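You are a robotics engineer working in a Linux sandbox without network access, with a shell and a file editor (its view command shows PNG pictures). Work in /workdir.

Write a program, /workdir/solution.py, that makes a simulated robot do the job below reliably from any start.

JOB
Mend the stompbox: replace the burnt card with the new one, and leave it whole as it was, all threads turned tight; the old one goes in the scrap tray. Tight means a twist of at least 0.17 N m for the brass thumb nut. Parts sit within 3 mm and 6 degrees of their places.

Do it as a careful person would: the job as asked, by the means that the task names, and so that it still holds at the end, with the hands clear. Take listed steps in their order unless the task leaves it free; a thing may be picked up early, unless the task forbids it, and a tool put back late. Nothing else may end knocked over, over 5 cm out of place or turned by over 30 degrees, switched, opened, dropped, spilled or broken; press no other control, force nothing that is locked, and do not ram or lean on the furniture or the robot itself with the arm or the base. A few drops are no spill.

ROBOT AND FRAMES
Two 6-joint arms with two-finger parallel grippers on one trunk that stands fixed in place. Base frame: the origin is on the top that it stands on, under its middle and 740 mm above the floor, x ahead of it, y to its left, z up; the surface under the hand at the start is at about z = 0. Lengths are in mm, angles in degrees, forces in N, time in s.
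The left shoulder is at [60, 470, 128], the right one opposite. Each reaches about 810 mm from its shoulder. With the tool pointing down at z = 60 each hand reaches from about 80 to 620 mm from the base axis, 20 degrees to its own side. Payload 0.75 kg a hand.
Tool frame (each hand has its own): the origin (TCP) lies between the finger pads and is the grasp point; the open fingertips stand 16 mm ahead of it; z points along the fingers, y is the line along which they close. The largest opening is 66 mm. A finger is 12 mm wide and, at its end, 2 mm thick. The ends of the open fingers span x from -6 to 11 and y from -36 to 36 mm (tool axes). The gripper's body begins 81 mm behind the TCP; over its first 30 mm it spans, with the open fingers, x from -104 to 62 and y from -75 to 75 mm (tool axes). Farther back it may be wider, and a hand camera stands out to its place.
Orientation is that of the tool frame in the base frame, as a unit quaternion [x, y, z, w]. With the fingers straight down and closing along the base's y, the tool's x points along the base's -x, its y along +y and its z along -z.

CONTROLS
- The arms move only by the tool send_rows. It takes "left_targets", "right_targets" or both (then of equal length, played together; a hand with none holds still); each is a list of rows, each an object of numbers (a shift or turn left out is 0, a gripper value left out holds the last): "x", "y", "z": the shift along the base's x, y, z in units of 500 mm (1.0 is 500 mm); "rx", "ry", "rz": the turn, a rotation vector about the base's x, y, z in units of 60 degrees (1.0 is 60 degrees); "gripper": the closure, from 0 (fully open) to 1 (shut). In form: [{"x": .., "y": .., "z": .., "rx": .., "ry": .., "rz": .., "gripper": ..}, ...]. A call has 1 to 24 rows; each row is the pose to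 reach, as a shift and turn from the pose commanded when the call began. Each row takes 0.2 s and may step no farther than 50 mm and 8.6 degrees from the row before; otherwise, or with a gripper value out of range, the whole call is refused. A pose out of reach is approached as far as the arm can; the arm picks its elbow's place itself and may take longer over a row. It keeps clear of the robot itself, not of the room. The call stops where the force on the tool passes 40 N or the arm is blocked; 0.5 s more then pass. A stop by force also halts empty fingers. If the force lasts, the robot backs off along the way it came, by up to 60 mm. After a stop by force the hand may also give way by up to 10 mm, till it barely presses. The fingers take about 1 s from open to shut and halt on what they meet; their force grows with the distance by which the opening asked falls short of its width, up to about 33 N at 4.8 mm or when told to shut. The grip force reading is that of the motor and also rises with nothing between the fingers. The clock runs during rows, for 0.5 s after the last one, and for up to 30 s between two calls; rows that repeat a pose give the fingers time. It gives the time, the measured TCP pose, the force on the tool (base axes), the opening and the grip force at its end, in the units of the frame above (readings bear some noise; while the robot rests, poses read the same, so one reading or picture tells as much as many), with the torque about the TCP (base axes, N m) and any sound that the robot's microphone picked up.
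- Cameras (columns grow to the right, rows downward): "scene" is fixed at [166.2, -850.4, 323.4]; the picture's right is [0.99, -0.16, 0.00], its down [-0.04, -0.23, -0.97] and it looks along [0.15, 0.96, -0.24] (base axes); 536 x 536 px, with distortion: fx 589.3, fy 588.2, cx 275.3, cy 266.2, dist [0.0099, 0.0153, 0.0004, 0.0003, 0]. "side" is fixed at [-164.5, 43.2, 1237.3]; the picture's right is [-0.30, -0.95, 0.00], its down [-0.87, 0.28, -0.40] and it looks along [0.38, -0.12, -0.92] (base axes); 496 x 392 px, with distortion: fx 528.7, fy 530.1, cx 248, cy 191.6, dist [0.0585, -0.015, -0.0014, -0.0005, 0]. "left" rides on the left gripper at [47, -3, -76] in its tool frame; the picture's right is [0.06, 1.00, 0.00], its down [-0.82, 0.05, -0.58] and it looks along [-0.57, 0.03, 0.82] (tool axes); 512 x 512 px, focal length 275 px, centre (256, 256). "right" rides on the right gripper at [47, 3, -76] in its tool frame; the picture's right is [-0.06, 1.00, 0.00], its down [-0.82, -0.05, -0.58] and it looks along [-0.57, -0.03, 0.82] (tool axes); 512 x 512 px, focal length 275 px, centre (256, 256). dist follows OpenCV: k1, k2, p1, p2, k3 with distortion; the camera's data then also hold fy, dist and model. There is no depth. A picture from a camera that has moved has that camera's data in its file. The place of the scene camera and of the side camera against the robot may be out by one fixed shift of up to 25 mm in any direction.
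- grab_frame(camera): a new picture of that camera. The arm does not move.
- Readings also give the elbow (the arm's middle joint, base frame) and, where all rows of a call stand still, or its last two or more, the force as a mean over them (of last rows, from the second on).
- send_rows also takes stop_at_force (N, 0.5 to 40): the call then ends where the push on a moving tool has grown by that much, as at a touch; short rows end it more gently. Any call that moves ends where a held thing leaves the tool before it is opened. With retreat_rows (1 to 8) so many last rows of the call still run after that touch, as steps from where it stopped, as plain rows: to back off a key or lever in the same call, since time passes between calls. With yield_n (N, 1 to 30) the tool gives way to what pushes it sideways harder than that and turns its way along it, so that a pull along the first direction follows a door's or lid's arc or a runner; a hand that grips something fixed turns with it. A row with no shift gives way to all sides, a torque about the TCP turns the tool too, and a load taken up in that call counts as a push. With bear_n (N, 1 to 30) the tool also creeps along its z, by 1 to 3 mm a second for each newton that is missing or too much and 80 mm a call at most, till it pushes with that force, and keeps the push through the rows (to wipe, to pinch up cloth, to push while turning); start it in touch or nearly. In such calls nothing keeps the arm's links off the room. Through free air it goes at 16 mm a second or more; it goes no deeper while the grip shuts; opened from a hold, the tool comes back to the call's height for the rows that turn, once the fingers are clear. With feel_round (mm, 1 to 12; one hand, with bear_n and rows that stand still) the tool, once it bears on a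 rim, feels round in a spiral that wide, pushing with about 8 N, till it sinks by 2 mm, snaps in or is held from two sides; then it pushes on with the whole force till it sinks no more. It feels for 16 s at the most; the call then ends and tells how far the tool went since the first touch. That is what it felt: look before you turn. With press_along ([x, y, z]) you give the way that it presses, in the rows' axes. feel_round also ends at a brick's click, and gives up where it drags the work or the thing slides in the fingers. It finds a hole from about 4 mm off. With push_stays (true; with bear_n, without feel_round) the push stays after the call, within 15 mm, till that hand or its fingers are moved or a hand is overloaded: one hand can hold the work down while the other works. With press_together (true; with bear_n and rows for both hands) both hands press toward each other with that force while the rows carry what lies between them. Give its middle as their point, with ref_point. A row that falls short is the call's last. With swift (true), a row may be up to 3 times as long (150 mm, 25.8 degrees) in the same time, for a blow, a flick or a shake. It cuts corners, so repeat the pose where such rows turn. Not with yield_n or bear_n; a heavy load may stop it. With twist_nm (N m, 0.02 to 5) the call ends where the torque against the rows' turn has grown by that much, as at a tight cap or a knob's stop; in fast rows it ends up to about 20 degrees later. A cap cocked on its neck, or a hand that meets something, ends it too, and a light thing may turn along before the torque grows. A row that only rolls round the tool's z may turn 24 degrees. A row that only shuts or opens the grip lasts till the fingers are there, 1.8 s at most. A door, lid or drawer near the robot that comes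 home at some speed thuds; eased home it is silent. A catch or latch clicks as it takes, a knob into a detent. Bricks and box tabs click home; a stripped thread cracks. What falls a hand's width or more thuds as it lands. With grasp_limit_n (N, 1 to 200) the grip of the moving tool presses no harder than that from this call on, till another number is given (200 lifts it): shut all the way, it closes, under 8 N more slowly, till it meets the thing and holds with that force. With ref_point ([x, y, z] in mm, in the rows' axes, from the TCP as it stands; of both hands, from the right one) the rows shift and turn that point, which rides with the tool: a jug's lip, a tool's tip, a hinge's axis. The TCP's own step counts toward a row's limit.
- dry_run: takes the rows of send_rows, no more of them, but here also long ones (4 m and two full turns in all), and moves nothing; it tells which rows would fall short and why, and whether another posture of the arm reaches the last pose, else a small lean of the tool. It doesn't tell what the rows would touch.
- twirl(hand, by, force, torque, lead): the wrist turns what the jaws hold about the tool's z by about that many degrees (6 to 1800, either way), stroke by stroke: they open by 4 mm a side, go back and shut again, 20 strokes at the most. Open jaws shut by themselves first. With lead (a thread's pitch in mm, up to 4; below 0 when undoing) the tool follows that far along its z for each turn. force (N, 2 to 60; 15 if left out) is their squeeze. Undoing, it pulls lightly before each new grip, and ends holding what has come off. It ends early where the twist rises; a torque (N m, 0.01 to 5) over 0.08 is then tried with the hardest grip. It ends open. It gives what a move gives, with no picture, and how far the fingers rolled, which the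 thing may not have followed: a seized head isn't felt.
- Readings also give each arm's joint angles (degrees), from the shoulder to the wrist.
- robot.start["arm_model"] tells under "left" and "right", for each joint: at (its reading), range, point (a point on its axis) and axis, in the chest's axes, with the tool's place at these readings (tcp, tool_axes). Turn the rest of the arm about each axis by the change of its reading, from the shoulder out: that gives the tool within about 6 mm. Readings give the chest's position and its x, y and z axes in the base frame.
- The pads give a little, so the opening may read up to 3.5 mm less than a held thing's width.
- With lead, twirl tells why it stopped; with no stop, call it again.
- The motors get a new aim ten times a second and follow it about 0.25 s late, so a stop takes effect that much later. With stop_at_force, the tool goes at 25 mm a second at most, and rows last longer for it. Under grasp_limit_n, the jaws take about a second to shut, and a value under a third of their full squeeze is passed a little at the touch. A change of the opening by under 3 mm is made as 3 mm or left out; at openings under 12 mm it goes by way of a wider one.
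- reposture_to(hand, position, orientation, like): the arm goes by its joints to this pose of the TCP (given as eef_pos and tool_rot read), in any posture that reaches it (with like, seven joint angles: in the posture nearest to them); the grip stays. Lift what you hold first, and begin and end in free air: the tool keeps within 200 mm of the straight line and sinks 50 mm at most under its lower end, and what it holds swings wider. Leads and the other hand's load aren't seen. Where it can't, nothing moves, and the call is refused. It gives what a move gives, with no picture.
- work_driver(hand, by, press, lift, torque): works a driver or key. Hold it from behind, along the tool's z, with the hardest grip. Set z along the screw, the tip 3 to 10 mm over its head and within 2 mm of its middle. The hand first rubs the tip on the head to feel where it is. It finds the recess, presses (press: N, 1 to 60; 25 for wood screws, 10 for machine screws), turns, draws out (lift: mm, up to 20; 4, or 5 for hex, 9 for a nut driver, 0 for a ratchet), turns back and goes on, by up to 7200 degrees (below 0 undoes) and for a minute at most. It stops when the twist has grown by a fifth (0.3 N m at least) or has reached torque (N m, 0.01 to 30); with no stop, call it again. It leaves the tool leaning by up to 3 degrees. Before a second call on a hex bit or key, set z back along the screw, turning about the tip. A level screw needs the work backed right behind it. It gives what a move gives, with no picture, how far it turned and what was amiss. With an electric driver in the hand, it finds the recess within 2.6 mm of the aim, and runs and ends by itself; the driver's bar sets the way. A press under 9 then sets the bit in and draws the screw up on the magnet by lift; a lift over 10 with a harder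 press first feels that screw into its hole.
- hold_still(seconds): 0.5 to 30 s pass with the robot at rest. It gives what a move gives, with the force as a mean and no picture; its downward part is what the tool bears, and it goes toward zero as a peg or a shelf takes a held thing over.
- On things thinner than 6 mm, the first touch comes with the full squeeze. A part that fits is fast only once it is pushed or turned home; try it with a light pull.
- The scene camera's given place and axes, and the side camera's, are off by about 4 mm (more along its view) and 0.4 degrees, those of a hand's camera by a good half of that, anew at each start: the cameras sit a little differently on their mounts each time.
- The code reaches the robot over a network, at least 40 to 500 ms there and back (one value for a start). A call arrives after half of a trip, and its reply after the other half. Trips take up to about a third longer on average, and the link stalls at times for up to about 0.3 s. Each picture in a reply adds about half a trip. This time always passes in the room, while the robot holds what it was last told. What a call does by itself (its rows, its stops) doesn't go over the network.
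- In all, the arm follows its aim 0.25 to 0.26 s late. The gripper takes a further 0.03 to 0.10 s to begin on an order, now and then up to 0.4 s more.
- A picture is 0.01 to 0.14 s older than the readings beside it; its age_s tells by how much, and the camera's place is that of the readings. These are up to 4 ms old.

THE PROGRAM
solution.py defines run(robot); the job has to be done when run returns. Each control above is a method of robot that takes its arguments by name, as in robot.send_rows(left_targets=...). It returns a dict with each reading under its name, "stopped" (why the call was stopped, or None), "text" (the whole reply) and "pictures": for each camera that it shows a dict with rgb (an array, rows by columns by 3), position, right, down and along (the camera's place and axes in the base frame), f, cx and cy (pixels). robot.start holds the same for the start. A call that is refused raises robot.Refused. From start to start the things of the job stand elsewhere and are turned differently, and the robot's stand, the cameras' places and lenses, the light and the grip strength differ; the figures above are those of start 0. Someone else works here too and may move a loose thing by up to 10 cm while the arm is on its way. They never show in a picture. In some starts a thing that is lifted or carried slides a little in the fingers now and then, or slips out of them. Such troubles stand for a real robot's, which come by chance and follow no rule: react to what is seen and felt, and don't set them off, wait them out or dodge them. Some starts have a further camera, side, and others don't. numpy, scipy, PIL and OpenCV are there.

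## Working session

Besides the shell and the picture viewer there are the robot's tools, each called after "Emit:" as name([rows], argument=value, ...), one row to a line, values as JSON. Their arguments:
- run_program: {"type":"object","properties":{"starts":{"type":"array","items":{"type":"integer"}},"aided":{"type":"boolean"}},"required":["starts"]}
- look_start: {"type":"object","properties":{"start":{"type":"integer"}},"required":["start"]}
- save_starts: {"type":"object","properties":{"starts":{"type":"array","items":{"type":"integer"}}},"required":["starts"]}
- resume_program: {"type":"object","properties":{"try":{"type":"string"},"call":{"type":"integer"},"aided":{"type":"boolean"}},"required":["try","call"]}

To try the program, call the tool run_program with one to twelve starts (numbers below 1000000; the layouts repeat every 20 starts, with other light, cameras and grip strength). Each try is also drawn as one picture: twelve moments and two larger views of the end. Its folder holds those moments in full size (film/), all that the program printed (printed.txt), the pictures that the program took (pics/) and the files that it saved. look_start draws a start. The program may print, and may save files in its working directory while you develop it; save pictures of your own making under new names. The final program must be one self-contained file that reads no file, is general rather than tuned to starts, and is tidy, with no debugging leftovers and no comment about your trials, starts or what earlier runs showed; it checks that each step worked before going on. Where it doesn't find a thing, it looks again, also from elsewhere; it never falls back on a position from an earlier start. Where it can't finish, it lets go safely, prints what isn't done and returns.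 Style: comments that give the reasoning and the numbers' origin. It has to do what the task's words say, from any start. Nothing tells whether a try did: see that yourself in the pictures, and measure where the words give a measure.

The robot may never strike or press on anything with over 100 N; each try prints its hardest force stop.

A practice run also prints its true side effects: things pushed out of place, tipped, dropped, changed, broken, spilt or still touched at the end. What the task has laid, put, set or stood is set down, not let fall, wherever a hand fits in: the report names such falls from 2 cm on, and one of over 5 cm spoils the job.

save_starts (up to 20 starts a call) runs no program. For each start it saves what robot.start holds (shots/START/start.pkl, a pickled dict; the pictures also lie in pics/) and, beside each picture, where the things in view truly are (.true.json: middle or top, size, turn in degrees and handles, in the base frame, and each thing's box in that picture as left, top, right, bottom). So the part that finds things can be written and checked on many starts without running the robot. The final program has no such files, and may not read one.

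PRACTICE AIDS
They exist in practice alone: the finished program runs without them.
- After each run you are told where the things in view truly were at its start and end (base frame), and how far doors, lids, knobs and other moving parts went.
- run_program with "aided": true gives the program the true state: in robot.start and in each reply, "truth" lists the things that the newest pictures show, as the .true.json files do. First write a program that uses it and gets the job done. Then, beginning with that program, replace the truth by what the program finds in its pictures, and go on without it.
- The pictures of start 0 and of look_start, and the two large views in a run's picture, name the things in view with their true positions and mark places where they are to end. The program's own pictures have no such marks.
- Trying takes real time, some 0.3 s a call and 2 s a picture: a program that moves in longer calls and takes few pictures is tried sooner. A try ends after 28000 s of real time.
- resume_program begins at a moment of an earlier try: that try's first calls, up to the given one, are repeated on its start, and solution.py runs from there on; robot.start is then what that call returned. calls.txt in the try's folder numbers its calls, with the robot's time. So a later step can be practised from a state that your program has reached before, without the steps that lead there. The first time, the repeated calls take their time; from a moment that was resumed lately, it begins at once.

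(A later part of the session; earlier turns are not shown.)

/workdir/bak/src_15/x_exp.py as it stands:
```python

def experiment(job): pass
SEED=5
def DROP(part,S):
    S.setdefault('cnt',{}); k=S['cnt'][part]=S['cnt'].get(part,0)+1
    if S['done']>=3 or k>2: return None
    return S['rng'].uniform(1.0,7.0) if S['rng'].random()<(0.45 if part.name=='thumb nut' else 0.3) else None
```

```bash
cd /workdir && ls && cat build.sh && wc -l src/* && cat src/x_exp.py && ls runs | tail -20
```

```text
__pycache__
bak
build.sh
dev
pics
runs
shots
solution.py
src
start0
tmp
#!/bin/bash
# build.sh final | build.sh dev [RUN CALL]
cd /workdir
if [ "$1" = final ]; then cat src/[a-e]_*.py | grep -v '#D$' > solution.py
else cat src/[a-e]_*.py src/x_exp.py src/z_dev.py > solution.py
  if [ -n "$2" ]; then echo "REPLAY=('$2',$3)" >> solution.py; else echo "REPLAY=()" >> solution.py; fi
fi
python -m py_compile solution.py && wc -l solution.py
   376 src/a_vis.py
   275 src/b_parts.py
   147 src/b_stray.py
   199 src/c_arm.py
   255 src/d_hand.py
   406 src/e_job.py
   303 src/e_mend.py
    36 src/x_exp.py
    67 src/z_dev.py
  2064 total

def experiment(job): pass
SEED=0
def DROP(part,S): return None

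FL=dict(done=False)
def flip(job):
    part=job.cover; hand=job.use(job.nearest(part.pose)); stray=Stray(part.whole)
    opts=[]; relief=job.relief(part,3)
    for hand,x,yaw,p in product(job.hands,(-55,55),(0,180),(48,42)):
        t=pose((x,0,29),turn=(0,p*np.sign(x),0))@pose(yaw=yaw)@DOWN@inv(PADS); T=part.pose@t
        if all(hand.can(hand.reading(T@pose((0,0,-b)))) for b in (0,45)):
            opts.append((min(10,min(relief.room(apply(T,hand_points(66)-(0,0,b))) for b in (0,20,45)))+p/10+(hand is job.nearest(part.pose)),x,t,hand))
    say('FLIP options',[(int(o[0]),o[1]) for o in opts])
    if not opts or max(o[0] for o in opts)<4: return False
    _,x,t,hand=max(opts,key=lambda o:o[0]); job.use(hand)
    job.any_grip=lambda h,p:(t,52,np.eye(4))
    try: job.seize(hand,part,stray)
    finally: del job.any_grip
    now=hand.tool()@hand.grip
    near=turned(now,righting(now@pose(turn=(0,106*np.sign(x),0))))
    job.set_down(hand,job.free_place(hand,part,near)); part.astray=True
    return True
_toc=Job.take_off_cover
def take_off_cover(self):
    _toc(self)
    if not FL['done']:
        FL['done']=True
        if flip(self): raise Setback('FLIPPED')
    rep(self.hands[0],'END',('stompbox cover','stompbox'))
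    raise KeyboardInterrupt
Job.take_off_cover=take_off_cover
_r0=run
def run(robot):
    try: _r0(robot)
    except KeyboardInterrupt: pass
065_start64
065_start65
065_start66
065_start67
065_start69
065_start70
065_start71
065_start72
066_start182
066_start62
066_start64
066_start68
066_start73
066_start74
066_start75
066_start76
066_start77
066_start78
066_start79
066_start81
```

```bash
cd /workdir && for s in 182 74 78; do echo "=== $s"; awk '/SETBACK FLIPPED/{f=1} f' runs/066_start$s/log.txt | grep "SETBACK\|stray at\|any grip\|exact\|park tilt\|free place\|HEARD\|TRUTH\|SHORT\|hold\|END" | cut -c1-135 | head -60; done
```

```text
=== 182
242 SETBACK FLIPPED
251   stray at [299.22   5.65  54.98] tilt 120 room -36 reach 532
251 any grip cost 160 37 tilt 33 against 90 squeeze 0
254    exact (array([-4.11, -1.27,  3.38, -1.63, -1.75,  0.77]), (np.float64(1.0), 151))
266 hold cover 37.3
268 park tilt 90.37901835500497 50 left 40.3790184295191
268 free place cover [ 140. -220.] -33 worth 618 in box [210.82 -41.9 ]
269 SHORT stopped in row 4 (right hand): the held thing left the tool; the commanded pose is now the measured one {}
271 SETBACK the cover slipped out of the fingers
281   stray at [293.71  -2.44  31.89] tilt 91 room -15 reach 523
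281 any grip cost 145 37 tilt 4 against 90 squeeze 0
285    exact (array([ 4.33, -5.68,  2.83,  0.2 ,  0.9 ,  0.09]), (np.float64(0.8361581920903954), 148))
291 hold cover 37.3
293 park tilt 88.85019195972303 50 left 38.850191988114204
293 free place cover [330.  10.] -97 worth 627 in box [-24.22 141.82]
311 TRUTH before release [([349.0, 6.0, 32.0], 143)] mine 37.9
314 SETBACK the cover doesn't stand where it was set down
325   stray at [330.65   7.56  40.  ] tilt 179 room 44 reach 549
325 any grip cost 283 52 tilt 50 against 130 squeeze 0
329    exact False
346 hold cover 0.0
346 SETBACK the cover isn't between the fingers
359   stray at [301.66 -27.18  34.49] tilt 178 room 16 reach 504
359 any grip cost 352 52 tilt 30 against 150 squeeze 0
362    exact (array([-6.44, -2.35,  4.09, -0.43, -1.02, -0.07]), (np.float64(0.928), 232))
381 hold cover 51.6
383 park tilt 150.18779859091055 50 left 91.99999996371034
383 free place cover [320. -40.] 31 worth 839 in box [ 28.54 130.95]
403 TRUTH before release [([346.0, -32.0, 77.0], 90)] mine 90.9
407 TRUTH after release [([344.0, -28.0, 75.0], 90)] mine 90.9
407 any grip cost 136 52 tilt 1 against 90 squeeze 0
412    exact (array([ 5.94, -1.71, -0.68,  0.24, -1.54,  1.61]), (np.float64(0.8922413793103449), 207))
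421 hold cover 51.6
423 park tilt 90.229350916753 50 left 40.2293509451724
423 free place cover [330. -10.] 92 worth 772 in box [ -1.67 140.3 ]
459 SETBACK the cover met nothing to stand on
460 park tilt 90.07607067711365 50 left 40.0760706776277
460 free place cover [330. -10.] 92 worth 684 in box [ -1.67 140.3 ]
491 SETBACK the cover met nothing to stand on
492 park tilt 90.07607067722608 50 left 40.076070677627705
492 free place cover [ 190. -280.] 122 worth 580 in box [271.25   6.09]
536 SETBACK the cover met nothing to stand on
537 park tilt 84.09496621769966 50 left 34.094966219715
537 free place cover [ 150. -230.] 152 worth 815 in box [222.11 -34.97]
569 SETBACK the cover met nothing to stand on
570 park tilt 83.98793143850045 50 left 33.987931439175696
570 free place cover [ 130. -290.] 152 worth 699 in box [282.53 -53.68]
600 SETBACK the cover met nothing to stand on
601 park tilt 83.9986973049064 50 left 33.99869730560849
601 free place cover [ 220. -360.] -178 worth 699 in box [350.59  37.79]
646 SETBACK the cover met nothing to stand on
647 park tilt 84.37698353372957 50 left 34.37698353432227
647 free place cover [ 280. -360.] -179 worth 787 in box [349.32  97.77]
=== 74
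234 SETBACK FLIPPED
243   stray at [ 102.38 -163.08   38.81] tilt 179 room 73 reach 310
243 any grip cost 295 52 tilt 50 against 130 squeeze 0
247    exact False
256 hold cover 0.0
256 SETBACK the cover isn't between the fingers
268   stray at [  80.44 -256.92   38.71] tilt 180 room 85 reach 214
268 any grip cost 281 52 tilt 50 against 130 squeeze 0
271    exact (array([-3.67, -2.34, -4.57, -1.  ,  1.2 , -0.57]), (np.float64(0.9825581395348837), 169))
280 hold cover 51.8
282 park tilt 129.96958303892202 50 left 91.99999985028384
282 free place cover [ 230. -340.] -96 worth 689 in box [136.46 323.66]
317 TRUTH before release [([235.0, -363.0, 77.0], 93)] mine 91.9
321 TRUTH after release [([239.0, -361.0, 75.0], 90)] mine 91.9
321 any grip cost 137 52 tilt 2 against 90 squeeze 0
324    exact (array([ 9.72,  3.4 , -0.06, -2.01, -0.41, -2.23]), (np.float64(0.9954128440366973), 217))
330 hold cover 51.4
332 park tilt 90.1761399441804 50 left 40.176139972290834
332 free place cover [ 170. -270.] -98 worth 764 in box [162.9  235.34]
377 SETBACK the cover met nothing to stand on
378 park tilt 90.18859629218177 50 left 40.18859629275426
378 free place cover [ 170. -210.] -98 worth 836 in box [138.55 180.5 ]
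396 TRUTH before release [([172.0, -226.0, 63.0], 39)] mine 40.4
399 SETBACK the cover doesn't stand where it was set down
408   stray at [ 170.24 -211.5     0.16] tilt 1 room 49 reach 281
409 END  [199.  331.  200.2] f [-0.5, 0.7, -0.6] tq 0.02 w 66.0 0.1 q6 50.7 lag -0.10  stompbox 229,7,29/-158/0 stompbox  241,-23,28/-1
=== 78
230 SETBACK FLIPPED
240   stray at [ 165.07 -300.85   40.09] tilt 179 room 63 reach 199
240 any grip cost 277 52 tilt 50 against 130 squeeze 0
244    exact (array([ 0.7 ,  7.28,  6.99,  1.71, -2.76,  0.66]), (np.float64(0.9375), 195))
252 hold cover 51.6
254 park tilt 130.3781378677662 50 left 91.9999998502542
254 free place cover [ 220. -330.] -101 worth 780 in box [197.92 253.59]
284 TRUTH before release [([207.0, -345.0, 77.0], 92)] mine 92.1
288 TRUTH after release [([203.0, -341.0, 75.0], 90)] mine 92.1
288 any grip cost 153 52 tilt 2 against 90 squeeze 0
291    exact (array([-9.28,  2.91, -8.31, -2.67,  0.35, -0.94]), (np.float64(1.0), 222))
292 SHORT stopped in row 5 (right hand): the force on the tool passed its limit at 55 N (the readings are from after the stop); the com
294 SETBACK the right hand met something on its way
303   stray at [ 211.86 -328.67   75.38] tilt 89 room 59 reach 208
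303 any grip cost 156 37 tilt 20 against 90 squeeze 0
307    exact (array([-1.72,  3.64,  2.24,  0.24,  1.17,  0.45]), (np.float64(0.8231292517006803), 242))
312 hold cover 37.4
314 park tilt 90.10172787614 50 left 40.101727898057646
314 free place cover [ 190. -290.] -71 worth 778 in box [198.33 203.59]
327 TRUTH before release [([178.0, -301.0, 65.0], 40)] mine 39.9
330 SETBACK the cover doesn't stand where it was set down
340   stray at [ 177.46 -301.38   27.68] tilt 89 room 73 reach 206
340 any grip cost 145 37 tilt 1 against 90 squeeze 0
343    exact (array([-0.81, -1.59,  2.24, -0.33, -0.74,  0.24]), (np.float64(1.0), 185))
349 hold cover 37.4
351 park tilt 90.09889013869298 50 left 40.0988901670515
351 free place cover [ 180. -300.] -90 worth 852 in box [212.31 205.7 ]
364 TRUTH before release [([164.0, -290.0, 31.0], 41)] mine 39.9
367 SETBACK the cover doesn't stand where it was set down
379   stray at [ 187.86 -297.23    0.17] tilt 2 room 30 reach 215
380 END  [199.1 332.  200.9] f [-0.8, 2.7, -2.6] tq 0.09 w 66.1 0.0 q6 44.1 lag 0.17  stompbox 223,-3,29/-142/0 stompbox  243,-29,28/-1
```

```bash
cd /workdir && cat src/e_job.py
```

```text
# ---------------------------------------------------------------- finding, fetching and setting down

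# The pads' middle in the tool's frame.
PADS = pose((4, 0, 9))


class Bench:
    """The two hands and the things on the bench, with all that doesn't depend on the order of the job."""

    def __init__(self, robot):
        self.robot = robot
        self.hands = [Hand(robot, side) for side in ('left', 'right')]
        self.box = Vented('stompbox', BODY, dict(orange=70, brass=12, black=12, cream=8, burnt=12, table=45))
        self.cover = Vented('cover', COVER, dict(orange=70, black=12, table=45), period=180, grips=COVER_GRIPS)
        self.nuts = [Nut('thumb nut', NUT, dict(brass=30, table=30), period=0, whole=NUT_WHOLE, grips=NUT_GRIPS)
                     for _ in NUT_SEATS]
        self.burnt = Thing('burnt card', BURNT_CARD, dict(burnt=50, singed=10, blue=8, table=40), least=0.55,
                           grips=CARD_GRIPS)
        self.card = Thing('new card', NEW_CARD + BOARD, dict(green=35, wood=40, white=6, yellow=6, table=20),
                          whole=NEW_CARD, grips=CARD_GRIPS)
        self.board = Thing('spares board', BOARD, dict(wood=60, table=40))
        self.tray = Tray('scrap tray', TRAY, {}, period=180)
        self.seats = {self.burnt: SEAT, self.card: SEAT, self.cover: SEAT, **dict(zip(self.nuts, NUT_SEATS))}
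        self.fitted = [self.burnt, self.cover, *self.nuts]
        self.back = 425.0
        self.rebuild()

    def rebuild(self):
        """Give the box the shape that it has now."""
        cards = [part for part in self.fitted if part in (self.burnt, self.card)]
        shown = [part for part in self.fitted if part not in cards or self.cover not in self.fitted]
        inside = GAP if self.cover in shown else [] if cards else SOCKET
        shapes = [placed(NUT_TOP if part in self.nuts else part.shape, self.seats[part]) for part in shown]
        # Put back, the cover sits up to 1.3 mm off its place, so it alone is fitted; the body's edges would disagree.
        body = placed(BODY, np.eye(4), scope=0) if self.card in cards and self.cover in shown else BODY
        self.box.reshape(sum(shapes, body + inside))

    def obstacles(self, but):
        things = [self.box, self.board, self.tray, *self.seats]
        return [thing for thing in things
                if thing is not but and thing not in self.fitted and thing.pose is not None and not thing.astray]

    def relief(self, but, margin):
        shoulders = [hand.shoulder for hand in self.hands]
        return Relief(self.obstacles(but), self.box.pose[2, 3], self.back, shoulders, margin)

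    def nearest(self, T):
        return min(self.hands, key=lambda hand: norm(T[:2, 3] - hand.shoulder[:2]))

    def keeper(self, part):
        """The hand that will need the part next."""
        return self.nearest(self.tray.pose if part is self.burnt else self.box.pose @ self.seats[part])

    def rest(self, hand):
        T = pose((200, 330 * hand.outward, 200)) @ DOWN
        if norm(between(hand.tool(), T)[:3]) > 20:
            hand.travel(T, opening=66)

    def use(self, hand):
        """Take the other hand out of the way."""
        for other in self.hands:
            if other is not hand:
                self.rest(other)
        return hand

    # ------------------------------------------------------------ finding

    def survey(self, thing, hands, height=0.0):
        """Search the bench from four places with each hand; each picture spans some 200 by 560 mm."""
        for hand in hands:
            self.use(hand)
            for x, y in ((260, 130), (170, 150), (350, 130), (260, 260)):
                T = pose((x, y * hand.outward, 250)) @ DOWN
                if norm(between(hand.tool(), T)) > 15:
                    hand.travel(T)
                thing.pose = pose((x + 20, 120 * hand.outward, height))
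                view = hand.look()
                hand.calibrate(view)
                if hand.sight(thing, 230, view):
                    return
        thing.pose = None
        raise Setback(f'the {thing.name} is nowhere in sight')

    def find_things(self):
        left, right = self.hands
        self.survey(self.box, [left, right])
        # The leaflet stands at the back of the bench, clear of the box, whose corners reach 98 mm from its middle.
        self.back = max(self.back, self.box.pose[0, 3] + 124)
        self.survey(self.card, [left, right], 9)
        self.board.pose = self.card.pose
        self.survey(self.tray, [right, left])

    def look_round(self, hand, thing):
        """Find a thing that isn't where it was from higher up, and tell whether it is in sight."""
        x, y = thing.pose[:2, 3]
        for ahead in (0, -90, 90):
            hand.travel(pose((np.clip(x + ahead, 190, 400), y, 230)) @ DOWN)
            if hand.sight(thing, 150):
                return True
        return False

    def approach(self, hand, thing, goal, opening=None):
        """Bring the held part (or the tool) over the goal, a pose in the thing's frame, and sight the thing.

        From 130 mm up all of it shows. If it has been moved, the step has to be planned anew.
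        """
        planned, loose = thing.pose, thing in self.seats
        for _ in range(3):
            above = thing.pose @ goal @ inv(hand.grip)
            hand.travel(raised(above, 130 - above[2, 3]), opening)
            if not (hand.sight(thing, 45) or not loose and self.look_round(hand, thing)):
                break
            if norm(between(planned, thing.pose)[[0, 1, 5]]) > 45:
                thing.astray = loose
                raise Setback(f'the {thing.name} has been moved')
            if norm(hand.offset(thing, goal)[[0, 1, 5]]) < 30 and hand.tool()[2, 3] < 150:
                return
        thing.astray = loose
        raise Setback(f"the {thing.name} can't be made out where it was")

    def reach_for(self, hand, thing, goal, opening):
        """Come down on the goal in stages, looking at each; the last one leaves 5 mm and more round the fingers."""
        self.approach(hand, thing, goal, opening)
        hand.align(thing, raised(goal, 42), 3.0)
        hand.align(thing, raised(goal, 18), 1.5)
        hand.go(thing.pose @ goal, within=1.0, step=8)

    # ------------------------------------------------------------ planning

    def plan_grip(self, tools, poses):
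        """The hand, and the one of these tool poses on a part, that best reach the part at all its poses."""
        def cost(option):
            hand, (rank, tool) = option
            wanted = [hand.reading(raised(T @ tool, up)) for T in poses for up in (0, 70)]
            spare, roll = min(map(hand.spare, wanted)), max(abs(hand.roll_at(T)) for T in wanted)
            return rank + 2 * max(0, 22 - spare) - 0.01 * spare + 0.02 * roll + 3 * max(0, roll - 150)

        best = min(((hand, option) for hand in self.hands for option in tools), key=cost)
        say('grip', best[0].side, best[1][0], 'cost %.0f' % cost(best))  #D
        return self.use(best[0]), best[1][1]

    def across(self, part):
        """Tool poses for the part's usual grip. Tipping the tool about its closing line gains up to 100 mm of reach."""
        return [(abs(pitch), pose(part.grips[0][0], turn=(0, pitch, 0)) @ pose(yaw=yaw) @ DOWN @ inv(PADS))
                for pitch in range(-30, 31, 3) for yaw in (0, 180)]

    def on_nut(self, height):
        """Tool poses along a nut's axis, best with the camera over the box's body, which shows the most edges."""
        return [(abs(yaw - 90) / 10, pose((0, 0, height), yaw) @ DOWN) for yaw in (90, 60, 120)]

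    def free_place(self, hand, part, near):
        """A place on the bench for the part, tilted as near is and close to it, with 45 mm of room all round."""
        x, y = np.meshgrid(np.arange(60, 520, 10), np.arange(-400, 400, 10))
        places = np.c_[x.ravel(), y.ravel(), 0 * x.ravel()]
        # The gripper's body needs 195 mm from the trunk, and an arm works from 195 to 555 mm from its shoulder.
        reach, later = (norm(places[:, :2] - other.shoulder[:2], axis=1) for other in (hand, self.keeper(part)))
        usable = np.min([norm(places, axis=1) - 150, reach - 150, 600 - reach], axis=0)
        cost = norm(places - near[:3, 3], axis=1) + (2 if part.period else 6) * np.maximum(later - 555, 0)
        # Close to the leaflet a part is hard to tell from its drawings, should it have to be searched for.
        cost += 1.5 * np.maximum(places[:, 0] - self.back + 85, 0)
        # Should a tall part topple, it must stay on the bench, which ends at about x = -40.
        cost += 5 * np.maximum(2 * np.ptp(apply(near, part.bounds)[:, 2]) - 80 - places[:, 0], 0)
        # A place that couldn't be reached just now is shunned.
        cost += sum(200 * (norm(places[:, :2] - T[:2, 3], axis=1) < 60) for T in part.missed)
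        relief, choices = self.relief(part, 9), []
        for turn in range(-180, 180, 30):
            T = pose(yaw=turn) @ pose(-near[:3, 3]) @ near
            points = places[:, None] + apply(T, part.bounds)
            # The leads lie beyond y = 405.
            room = np.min([thing.gaps(points) for thing in self.obstacles(part)]
                          + [self.back + 10 - points[..., 0], 430 - np.abs(points[..., 1])], axis=(0, 2))
            worth = 20 * np.minimum(np.minimum(room, usable), 45) - cost - 0.5 * abs(turn)
            T = raised(T, -points[0, :, 2].min())
            if hand.part:
                # The hand also has to back off by 35 mm.
                body = np.vstack([hand_points(66)[::3] - (0, 0, back) for back in (0, 35)])
                body = apply(raised(T, relief.floor) @ inv(hand.grip), body)
                worth += 20 * np.minimum(relief.room(places[:, None] + body) + 5, 0)
            choices += [(worth[k], pose(places[k]) @ T) for k in np.argsort(-worth)[:40:4]]
        for worth, place in sorted(choices, key=lambda choice: -choice[0]):
            if not hand.part or hand.can(hand.reading(hand.reachable(place @ inv(hand.grip), 9))):
                say('free place', part.name, place[:2, 3], '%.0f' % yaw_of(place), 'worth %.0f' % worth, 'in box', apply(inv(self.box.pose), place[:3, 3])[:2])  #D
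                return place
        raise Setback(f'there is no room for the {part.name}')

    # ------------------------------------------------------------ carrying

    def carry(self, hand, goal):
        """Take the held part to the goal, 22 to 34 mm over whatever lies beneath, so that it can't fall far."""
        tools = [hand.tool(hand.forward(joints)[0])
                 for joints in hand.path(hand.reading(hand.reachable(goal @ inv(hand.grip))), 10)]
        # Two hands may disagree on a thing's place by 20 mm.
        relief = self.relief(hand.part, 20)
        points = np.vstack([apply(hand.grip, hand.part.bounds), hand_points(hand.width)])
        heights = np.array([T[2, 3] + 22 - relief.headroom(apply(T, points)) for T in tools])
        heights = maximum_filter1d(heights[-1] + 12 * np.ceil((heights - heights[-1] - 3) / 12), 3, mode='nearest')
        last = len(tools) - 1
        corners = [(0, heights[0])]
        for k in np.flatnonzero(np.diff(heights)):
            corners += [(k + (heights[k] > heights[k + 1]), height) for height in heights[k:k + 2]]
        say('carry', [(k, int(h)) for k, h in corners], last)  #D
        for k, height in corners + [(last, heights[last])]:
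            T = raised(tools[k], height - tools[k][2, 3])
            if norm(between(hand.tool(), T)) > 8:
                hand.go(T, step=20)
        hand.go(goal @ inv(hand.grip), step=10)

    def set_down(self, hand, place):
        """Stand the held part at the place. The readings' height is out by up to 10 mm, so feel for the top."""
        part = hand.part
        part.missed.append(place)
        self.carry(hand, raised(place, 25))
        hand.look()
        hand.go(raised(place, 13) @ inv(hand.grip), within=2.0, step=8)
        # A tilted part may turn in the fingers before it bears, which takes up to 25 mm more.
        if not hand.lower(55):
            raise Setback(f'the {part.name} met nothing to stand on')
        hand.relax()
        TRUTH(hand, part, 'before release')  #D
        hand.release(min(hand.width + 16, 66))
        part.astray, part.missed = True, []
        part.reshape(NUT if part in self.nuts else part.whole)
        hand.go(hand.tool() @ pose((0, 0, -35)), step=10)
        if part is self.cover and on_end(place):
            hand.go(raised(hand.tool(), 50), step=10)
            TRUTH(hand, part, 'after release')  #D
            return
        part.pose = levelled(part.pose)
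        if not hand.sight(part):
            raise Setback(f"the {part.name} doesn't stand where it was set down")
        part.astray = False

    def park(self, hand):
        """Set the held part down close by, as upright as the gripper's room over the bench allows."""
        now, tool = hand.tool() @ hand.grip, hand.tool() @ inv(DOWN)
        turn = righting(turned(tool, righting(now)))
        for tilt in (50, 45, 40, 30, 20, 0):
            near = turned(turned(now, righting(now)), turn * max(0, 1 - tilt / (norm(turn) + 1e-9)))
            body = apply(near @ inv(hand.grip), hand_points(hand.width))
            if body[:, 2].min() > apply(near, hand.part.bounds)[:, 2].min() - 1:
                break
        if hand.part is self.cover and abs(near[2, 0]) > 0.7 and near[2, 2] > -0.35:
            # It is 45 to 110 degrees from upright, so it is stood on its end, to be turned on with a second grip.
            # Its weight lies near its top: it may be let go 9 degrees toward that side, but only 3 toward the other.
            near = turned(near, righting(near @ pose(turn=(0, 92 * np.sign(near[2, 0]), 0))))
        say('park tilt', norm(turn), tilt, 'left', norm(righting(near)))  #D
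        self.set_down(hand, self.free_place(hand, hand.part, near))

    def take(self, hand, part, width):
        hand.hold(part, width)
        if part.shape is not part.whole and part is self.card:
            self.board.pose = part.pose
        part.astray, part.missed = False, []
        part.reshape(NUT_TOP if part in self.nuts else part.whole)
        hand.go(raised(hand.tool(), 20), step=5)

    def pick(self, hand, part, tool):
        width = part.grips[0][2]
        part.astray = True
        self.reach_for(hand, part, tool, min(width + 16, 66))
        self.take(hand, part, width)

    # ------------------------------------------------------------ a part that has fallen or been moved

    def scan(self, hand, part, T):
        """Look from this pose, and measure anew the other things that show well."""
        hand.travel(T, 66)
        view = hand.look()
        free = view.clear()
        for thing in self.obstacles(part):
            seen = apply(hand.in_view(thing), thing.bounds)
            x, y = np.clip(view.pixels(seen), 0, view.size - 1).astype(int).T
            if free[y, x].mean() > 0.7 and norm(seen.mean(axis=0)) < 330:
                hand.sight(thing, 30, view)
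        view.pose = hand.tool() @ hand.mount
        return view

    def close_views(self, hand, part, middle):
        """Pictures from three sides, 25 degrees from the vertical; the trunk may be in the way of one."""
        views = []
        for yaw in (70, -70, 0):
            with suppress(Setback):
                T = pose(middle + (0, 0, 50 + max(40, part.size)), yaw) @ pose((-25, 0, 0)) @ DOWN
                views.append(self.scan(hand, part, T))
        return views

    def find_stray(self, part, stray):
        """Search round where the part was lost, and look closely at what is like it. Gives the hand that found it."""
        x, y = part.pose[:2, 3]
        for ahead, aside in ((0, 0), (-70, 60), (70, -60), (-70, -60), (70, 60), (0, 170), (0, -170), (0, 0)):
            spot = np.array([min(x + ahead, self.back), np.clip(y + aside, -350, 350), 0])
            hand = self.use(self.nearest(pose(spot)))
            above = np.r_[min(spot[0], self.back - 30), spot[1], 0]
            view = self.scan(hand, part, raised(pose(above * max(1, 190 / norm(above))), 200) @ DOWN)
            T, vote = stray.locate([view], self.relief(part, 3), spot, 130)
            say('  #%d coarse' % (len(LOG) - 1), part.name, '%.2f' % vote, apply(T, stray.middle), 'tilt %.0f' % norm(righting(T))); strayed(part, view, T)  #D
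            # A card gets a vote of 0.1 to 0.4, but so may a shadow: only its edges prove it. A nut gets 0.35 and more.
            hand = self.nearest(T)
            if vote < 0.05 or norm(T[:2, 3] - hand.shoulder[:2]) < 150:
                continue
            views = self.close_views(self.use(hand), part, apply(T, stray.middle))
            if views:
                T, vote = stray.locate(views, self.relief(part, 3), apply(T, stray.middle), 30, 20000)
                exact = part.resolve(views, T, self.obstacles(part))
                say('  #%d close' % (len(LOG) - 1), part.name, '%.2f' % vote, apply(T, stray.middle), 'tilt %.0f' % norm(righting(T)), exact is not None and part.dbg); strayed(part, views[-1], T)  #D
                if vote > 0.25 if part in self.nuts else exact is not None:
                    T = T if exact is None else exact
                    # The cover looks the same from both ends; it is taken to have turned the shorter way.
                    part.pose = T @ pose(yaw=180 * (part is self.cover and T[:3, 0] @ part.pose[:3, 0] < 0))
                    return hand
        raise Setback(f'the {part.name} is nowhere in sight')

    def any_grip(self, hand, part):
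        """The grip on a part that lies anyhow which keeps clearest and rights it best.

        Gives the tool's pose on the part, the width there, and the turn of up to 25 degrees that the
        squeeze is to give the part, in case that no grip square to it can be reached.
        """
        relief, options = self.relief(part, 3), []
        for rank, (point, closing, width) in enumerate(part.grips):
            frame = pose(point)
            frame[:3, :3] = np.roll(np.linalg.svd([closing])[2], 1, axis=0).T
            frame[:3, 0] = np.cross(frame[:3, 1], frame[:3, 2])
            points = np.vstack([hand_points(width + 5), hand_points(min(width + 14, 66))])
            up = part.pose[2, :3]
            slope, axis = np.degrees(np.arcsin(np.clip(up @ closing, -0.42, 0.42))), np.cross(up, closing)
            for pitch, yaw, short, eased in product(range(0, 360, 10), (0, 180), (0, 4), {0, slope * (abs(slope) > 8)}):
                tool = frame @ pose(turn=(0, pitch, 0)) @ pose((0, 0, -short), yaw) @ inv(PADS)
                squeeze = pose(point, turn=eased * axis / (norm(axis) + 1e-9)) @ pose(np.negative(point))
                T = part.pose @ squeeze @ tool
                tilt, against = (np.degrees(np.arccos(np.clip(-M[2, 2], -1, 1))) for M in (T, tool))
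                if tilt > 51 or any(np.any(np.all(apply(tool, points) @ solid.normals.T < solid.offsets + 1.3, axis=1))
                                    for solid in part.whole):
                    continue
                clear = min(relief.room(apply(T, points - (0, 0, back))) for back in (0, 15, 30, 45))
                cost = 2 * max(0, against - 45) + 0.4 * (tilt + against) + 8 * max(0, 4 - clear) + 2 * abs(eased)
                cost += 3 * rank * bool(part.period) + 0.03 * abs(hand.roll_at(T)) + 8 * short
                # From less than 60 mm the camera sees too little of the part's outline.
                cost += max(0, 60 - norm(part.bounds - (tool @ hand.mount)[:3, 3], axis=1).min())
                # A grip within 25 degrees of one that has missed is likely to miss again.
                cost += sum(20 for other in part.missed if np.sum(other[:3, :3] * T[:3, :3]) > 2.8)
                options += [(cost, T, tool, width, squeeze)] * bool(clear > -6)
        for cost, T, tool, width, squeeze in sorted(options, key=lambda option: option[0]):
            if all(hand.can(hand.reading(T @ pose((0, 0, -back)))) for back in (0, 45)):
                say('any grip cost %.0f' % cost, width, 'tilt %.0f against %.0f squeeze %.0f' % (norm(righting(T @ DOWN)), norm(righting(tool @ DOWN)), norm(between(np.eye(4), squeeze)[3:])))  #D
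                return tool, width, squeeze
        raise Setback(f"the fingers can't get at the {part.name}")

    def seize(self, hand, part, stray):
        """Take up a part that lies anyhow."""
        tool, width, squeeze = self.any_grip(hand, part)
        part.missed.append(part.pose @ squeeze @ tool)
        # Tilting the tool shifts it by up to 25 mm against its readings, so the part is measured again from close by.
        # The fingers have to be clear of it there, and they reach 29 mm down the sides of an upturned cover.
        top = max(64, apply(part.pose, part.bounds)[:, 2].max() + 20)
        hover = 77 if part is self.cover and part.pose[2, 2] < -0.5 else 44
        hand.travel(part.pose @ squeeze @ tool @ pose((0, 0, -hover)), min(width + 14, 66), top)
        view = hand.look()
        view.pose = hand.tool() @ hand.mount
        T, vote = stray.follow(view, self.relief(part, 3), part.pose)
        say('  #%d follow' % (len(LOG) - 1), '%.2f' % vote, between(part.pose, T)[:3]); strayed(part, view, T)  #D
        exact = part.confirm(view, T, self.obstacles(part))
        say('   exact', exact is not None and (between(part.pose, exact), part.dbg)); strayed(part, view, T if exact is None else exact)  #D
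        if exact is None and vote < 0.08:
            raise Setback(f"the {part.name} isn't where it was seen")
        # The hand's own shadow can pass for a dark card, so colours may shift a part only so far.
        T = T if norm(between(part.pose, T)[:3]) < (12 if part in (self.burnt, self.card) else 25) else part.pose
        part.pose = (T if exact is None else exact) @ squeeze
        for back in range(hover - 11, 0, -11):
            hand.go(part.pose @ tool @ pose((0, 0, -back)), within=1.5, step=6)
        # If the fingertips meet what the part lies on, they are deep enough.
        with suppress(Setback):
            hand.go(part.pose @ tool, within=1.5, step=6)
        self.take(hand, part, width)
        hand.look()

    def in_tray(self, part):
        return self.tray.gaps(apply(part.pose, part.bounds)).max() < 0

    def rescue(self, part):
        """Find the part, and see that it stands upright on the bench, in the clear and within reach."""
        part.reshape(NUT if part in self.nuts else part.whole)
        stray = Stray(part.whole)
        hand = self.find_stray(part, stray)
        room = min(thing.gaps(apply(part.pose, part.bounds)).min() for thing in self.obstacles(part))
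        reach = norm(part.pose[:2, 3] - self.keeper(part).shoulder[:2])
        say('  stray at', part.pose[:3, 3], 'tilt %.0f room %.0f reach %.0f' % (norm(righting(part.pose)), room, reach)); rep(hand, '  truth', (part.name, 'brass ' + part.name))  #D
        if part in self.nuts and self.cover in self.fitted and part.pose[2, 2] > 0.9 and (
                norm(between(self.box.pose @ self.seats[part], part.pose)[:3]) < 14):
            # It is on its stud, maybe by some turns of the thread, so it counts as fitted and is taken off again.
            self.fitted.append(part)
            self.rebuild()
            part.astray = False
            return
        if part is self.burnt and self.in_tray(part) or (
                norm(righting(part.pose)) < 6 and room > 25 and 195 < reach < 570 and hand.sight(part)):
            part.astray = False
            return
        for _ in range(2):
            self.seize(hand, part, stray)
            self.park(hand)
            if not part.astray:
                return
        raise Setback(f"the {part.name} can't be turned upright")
```

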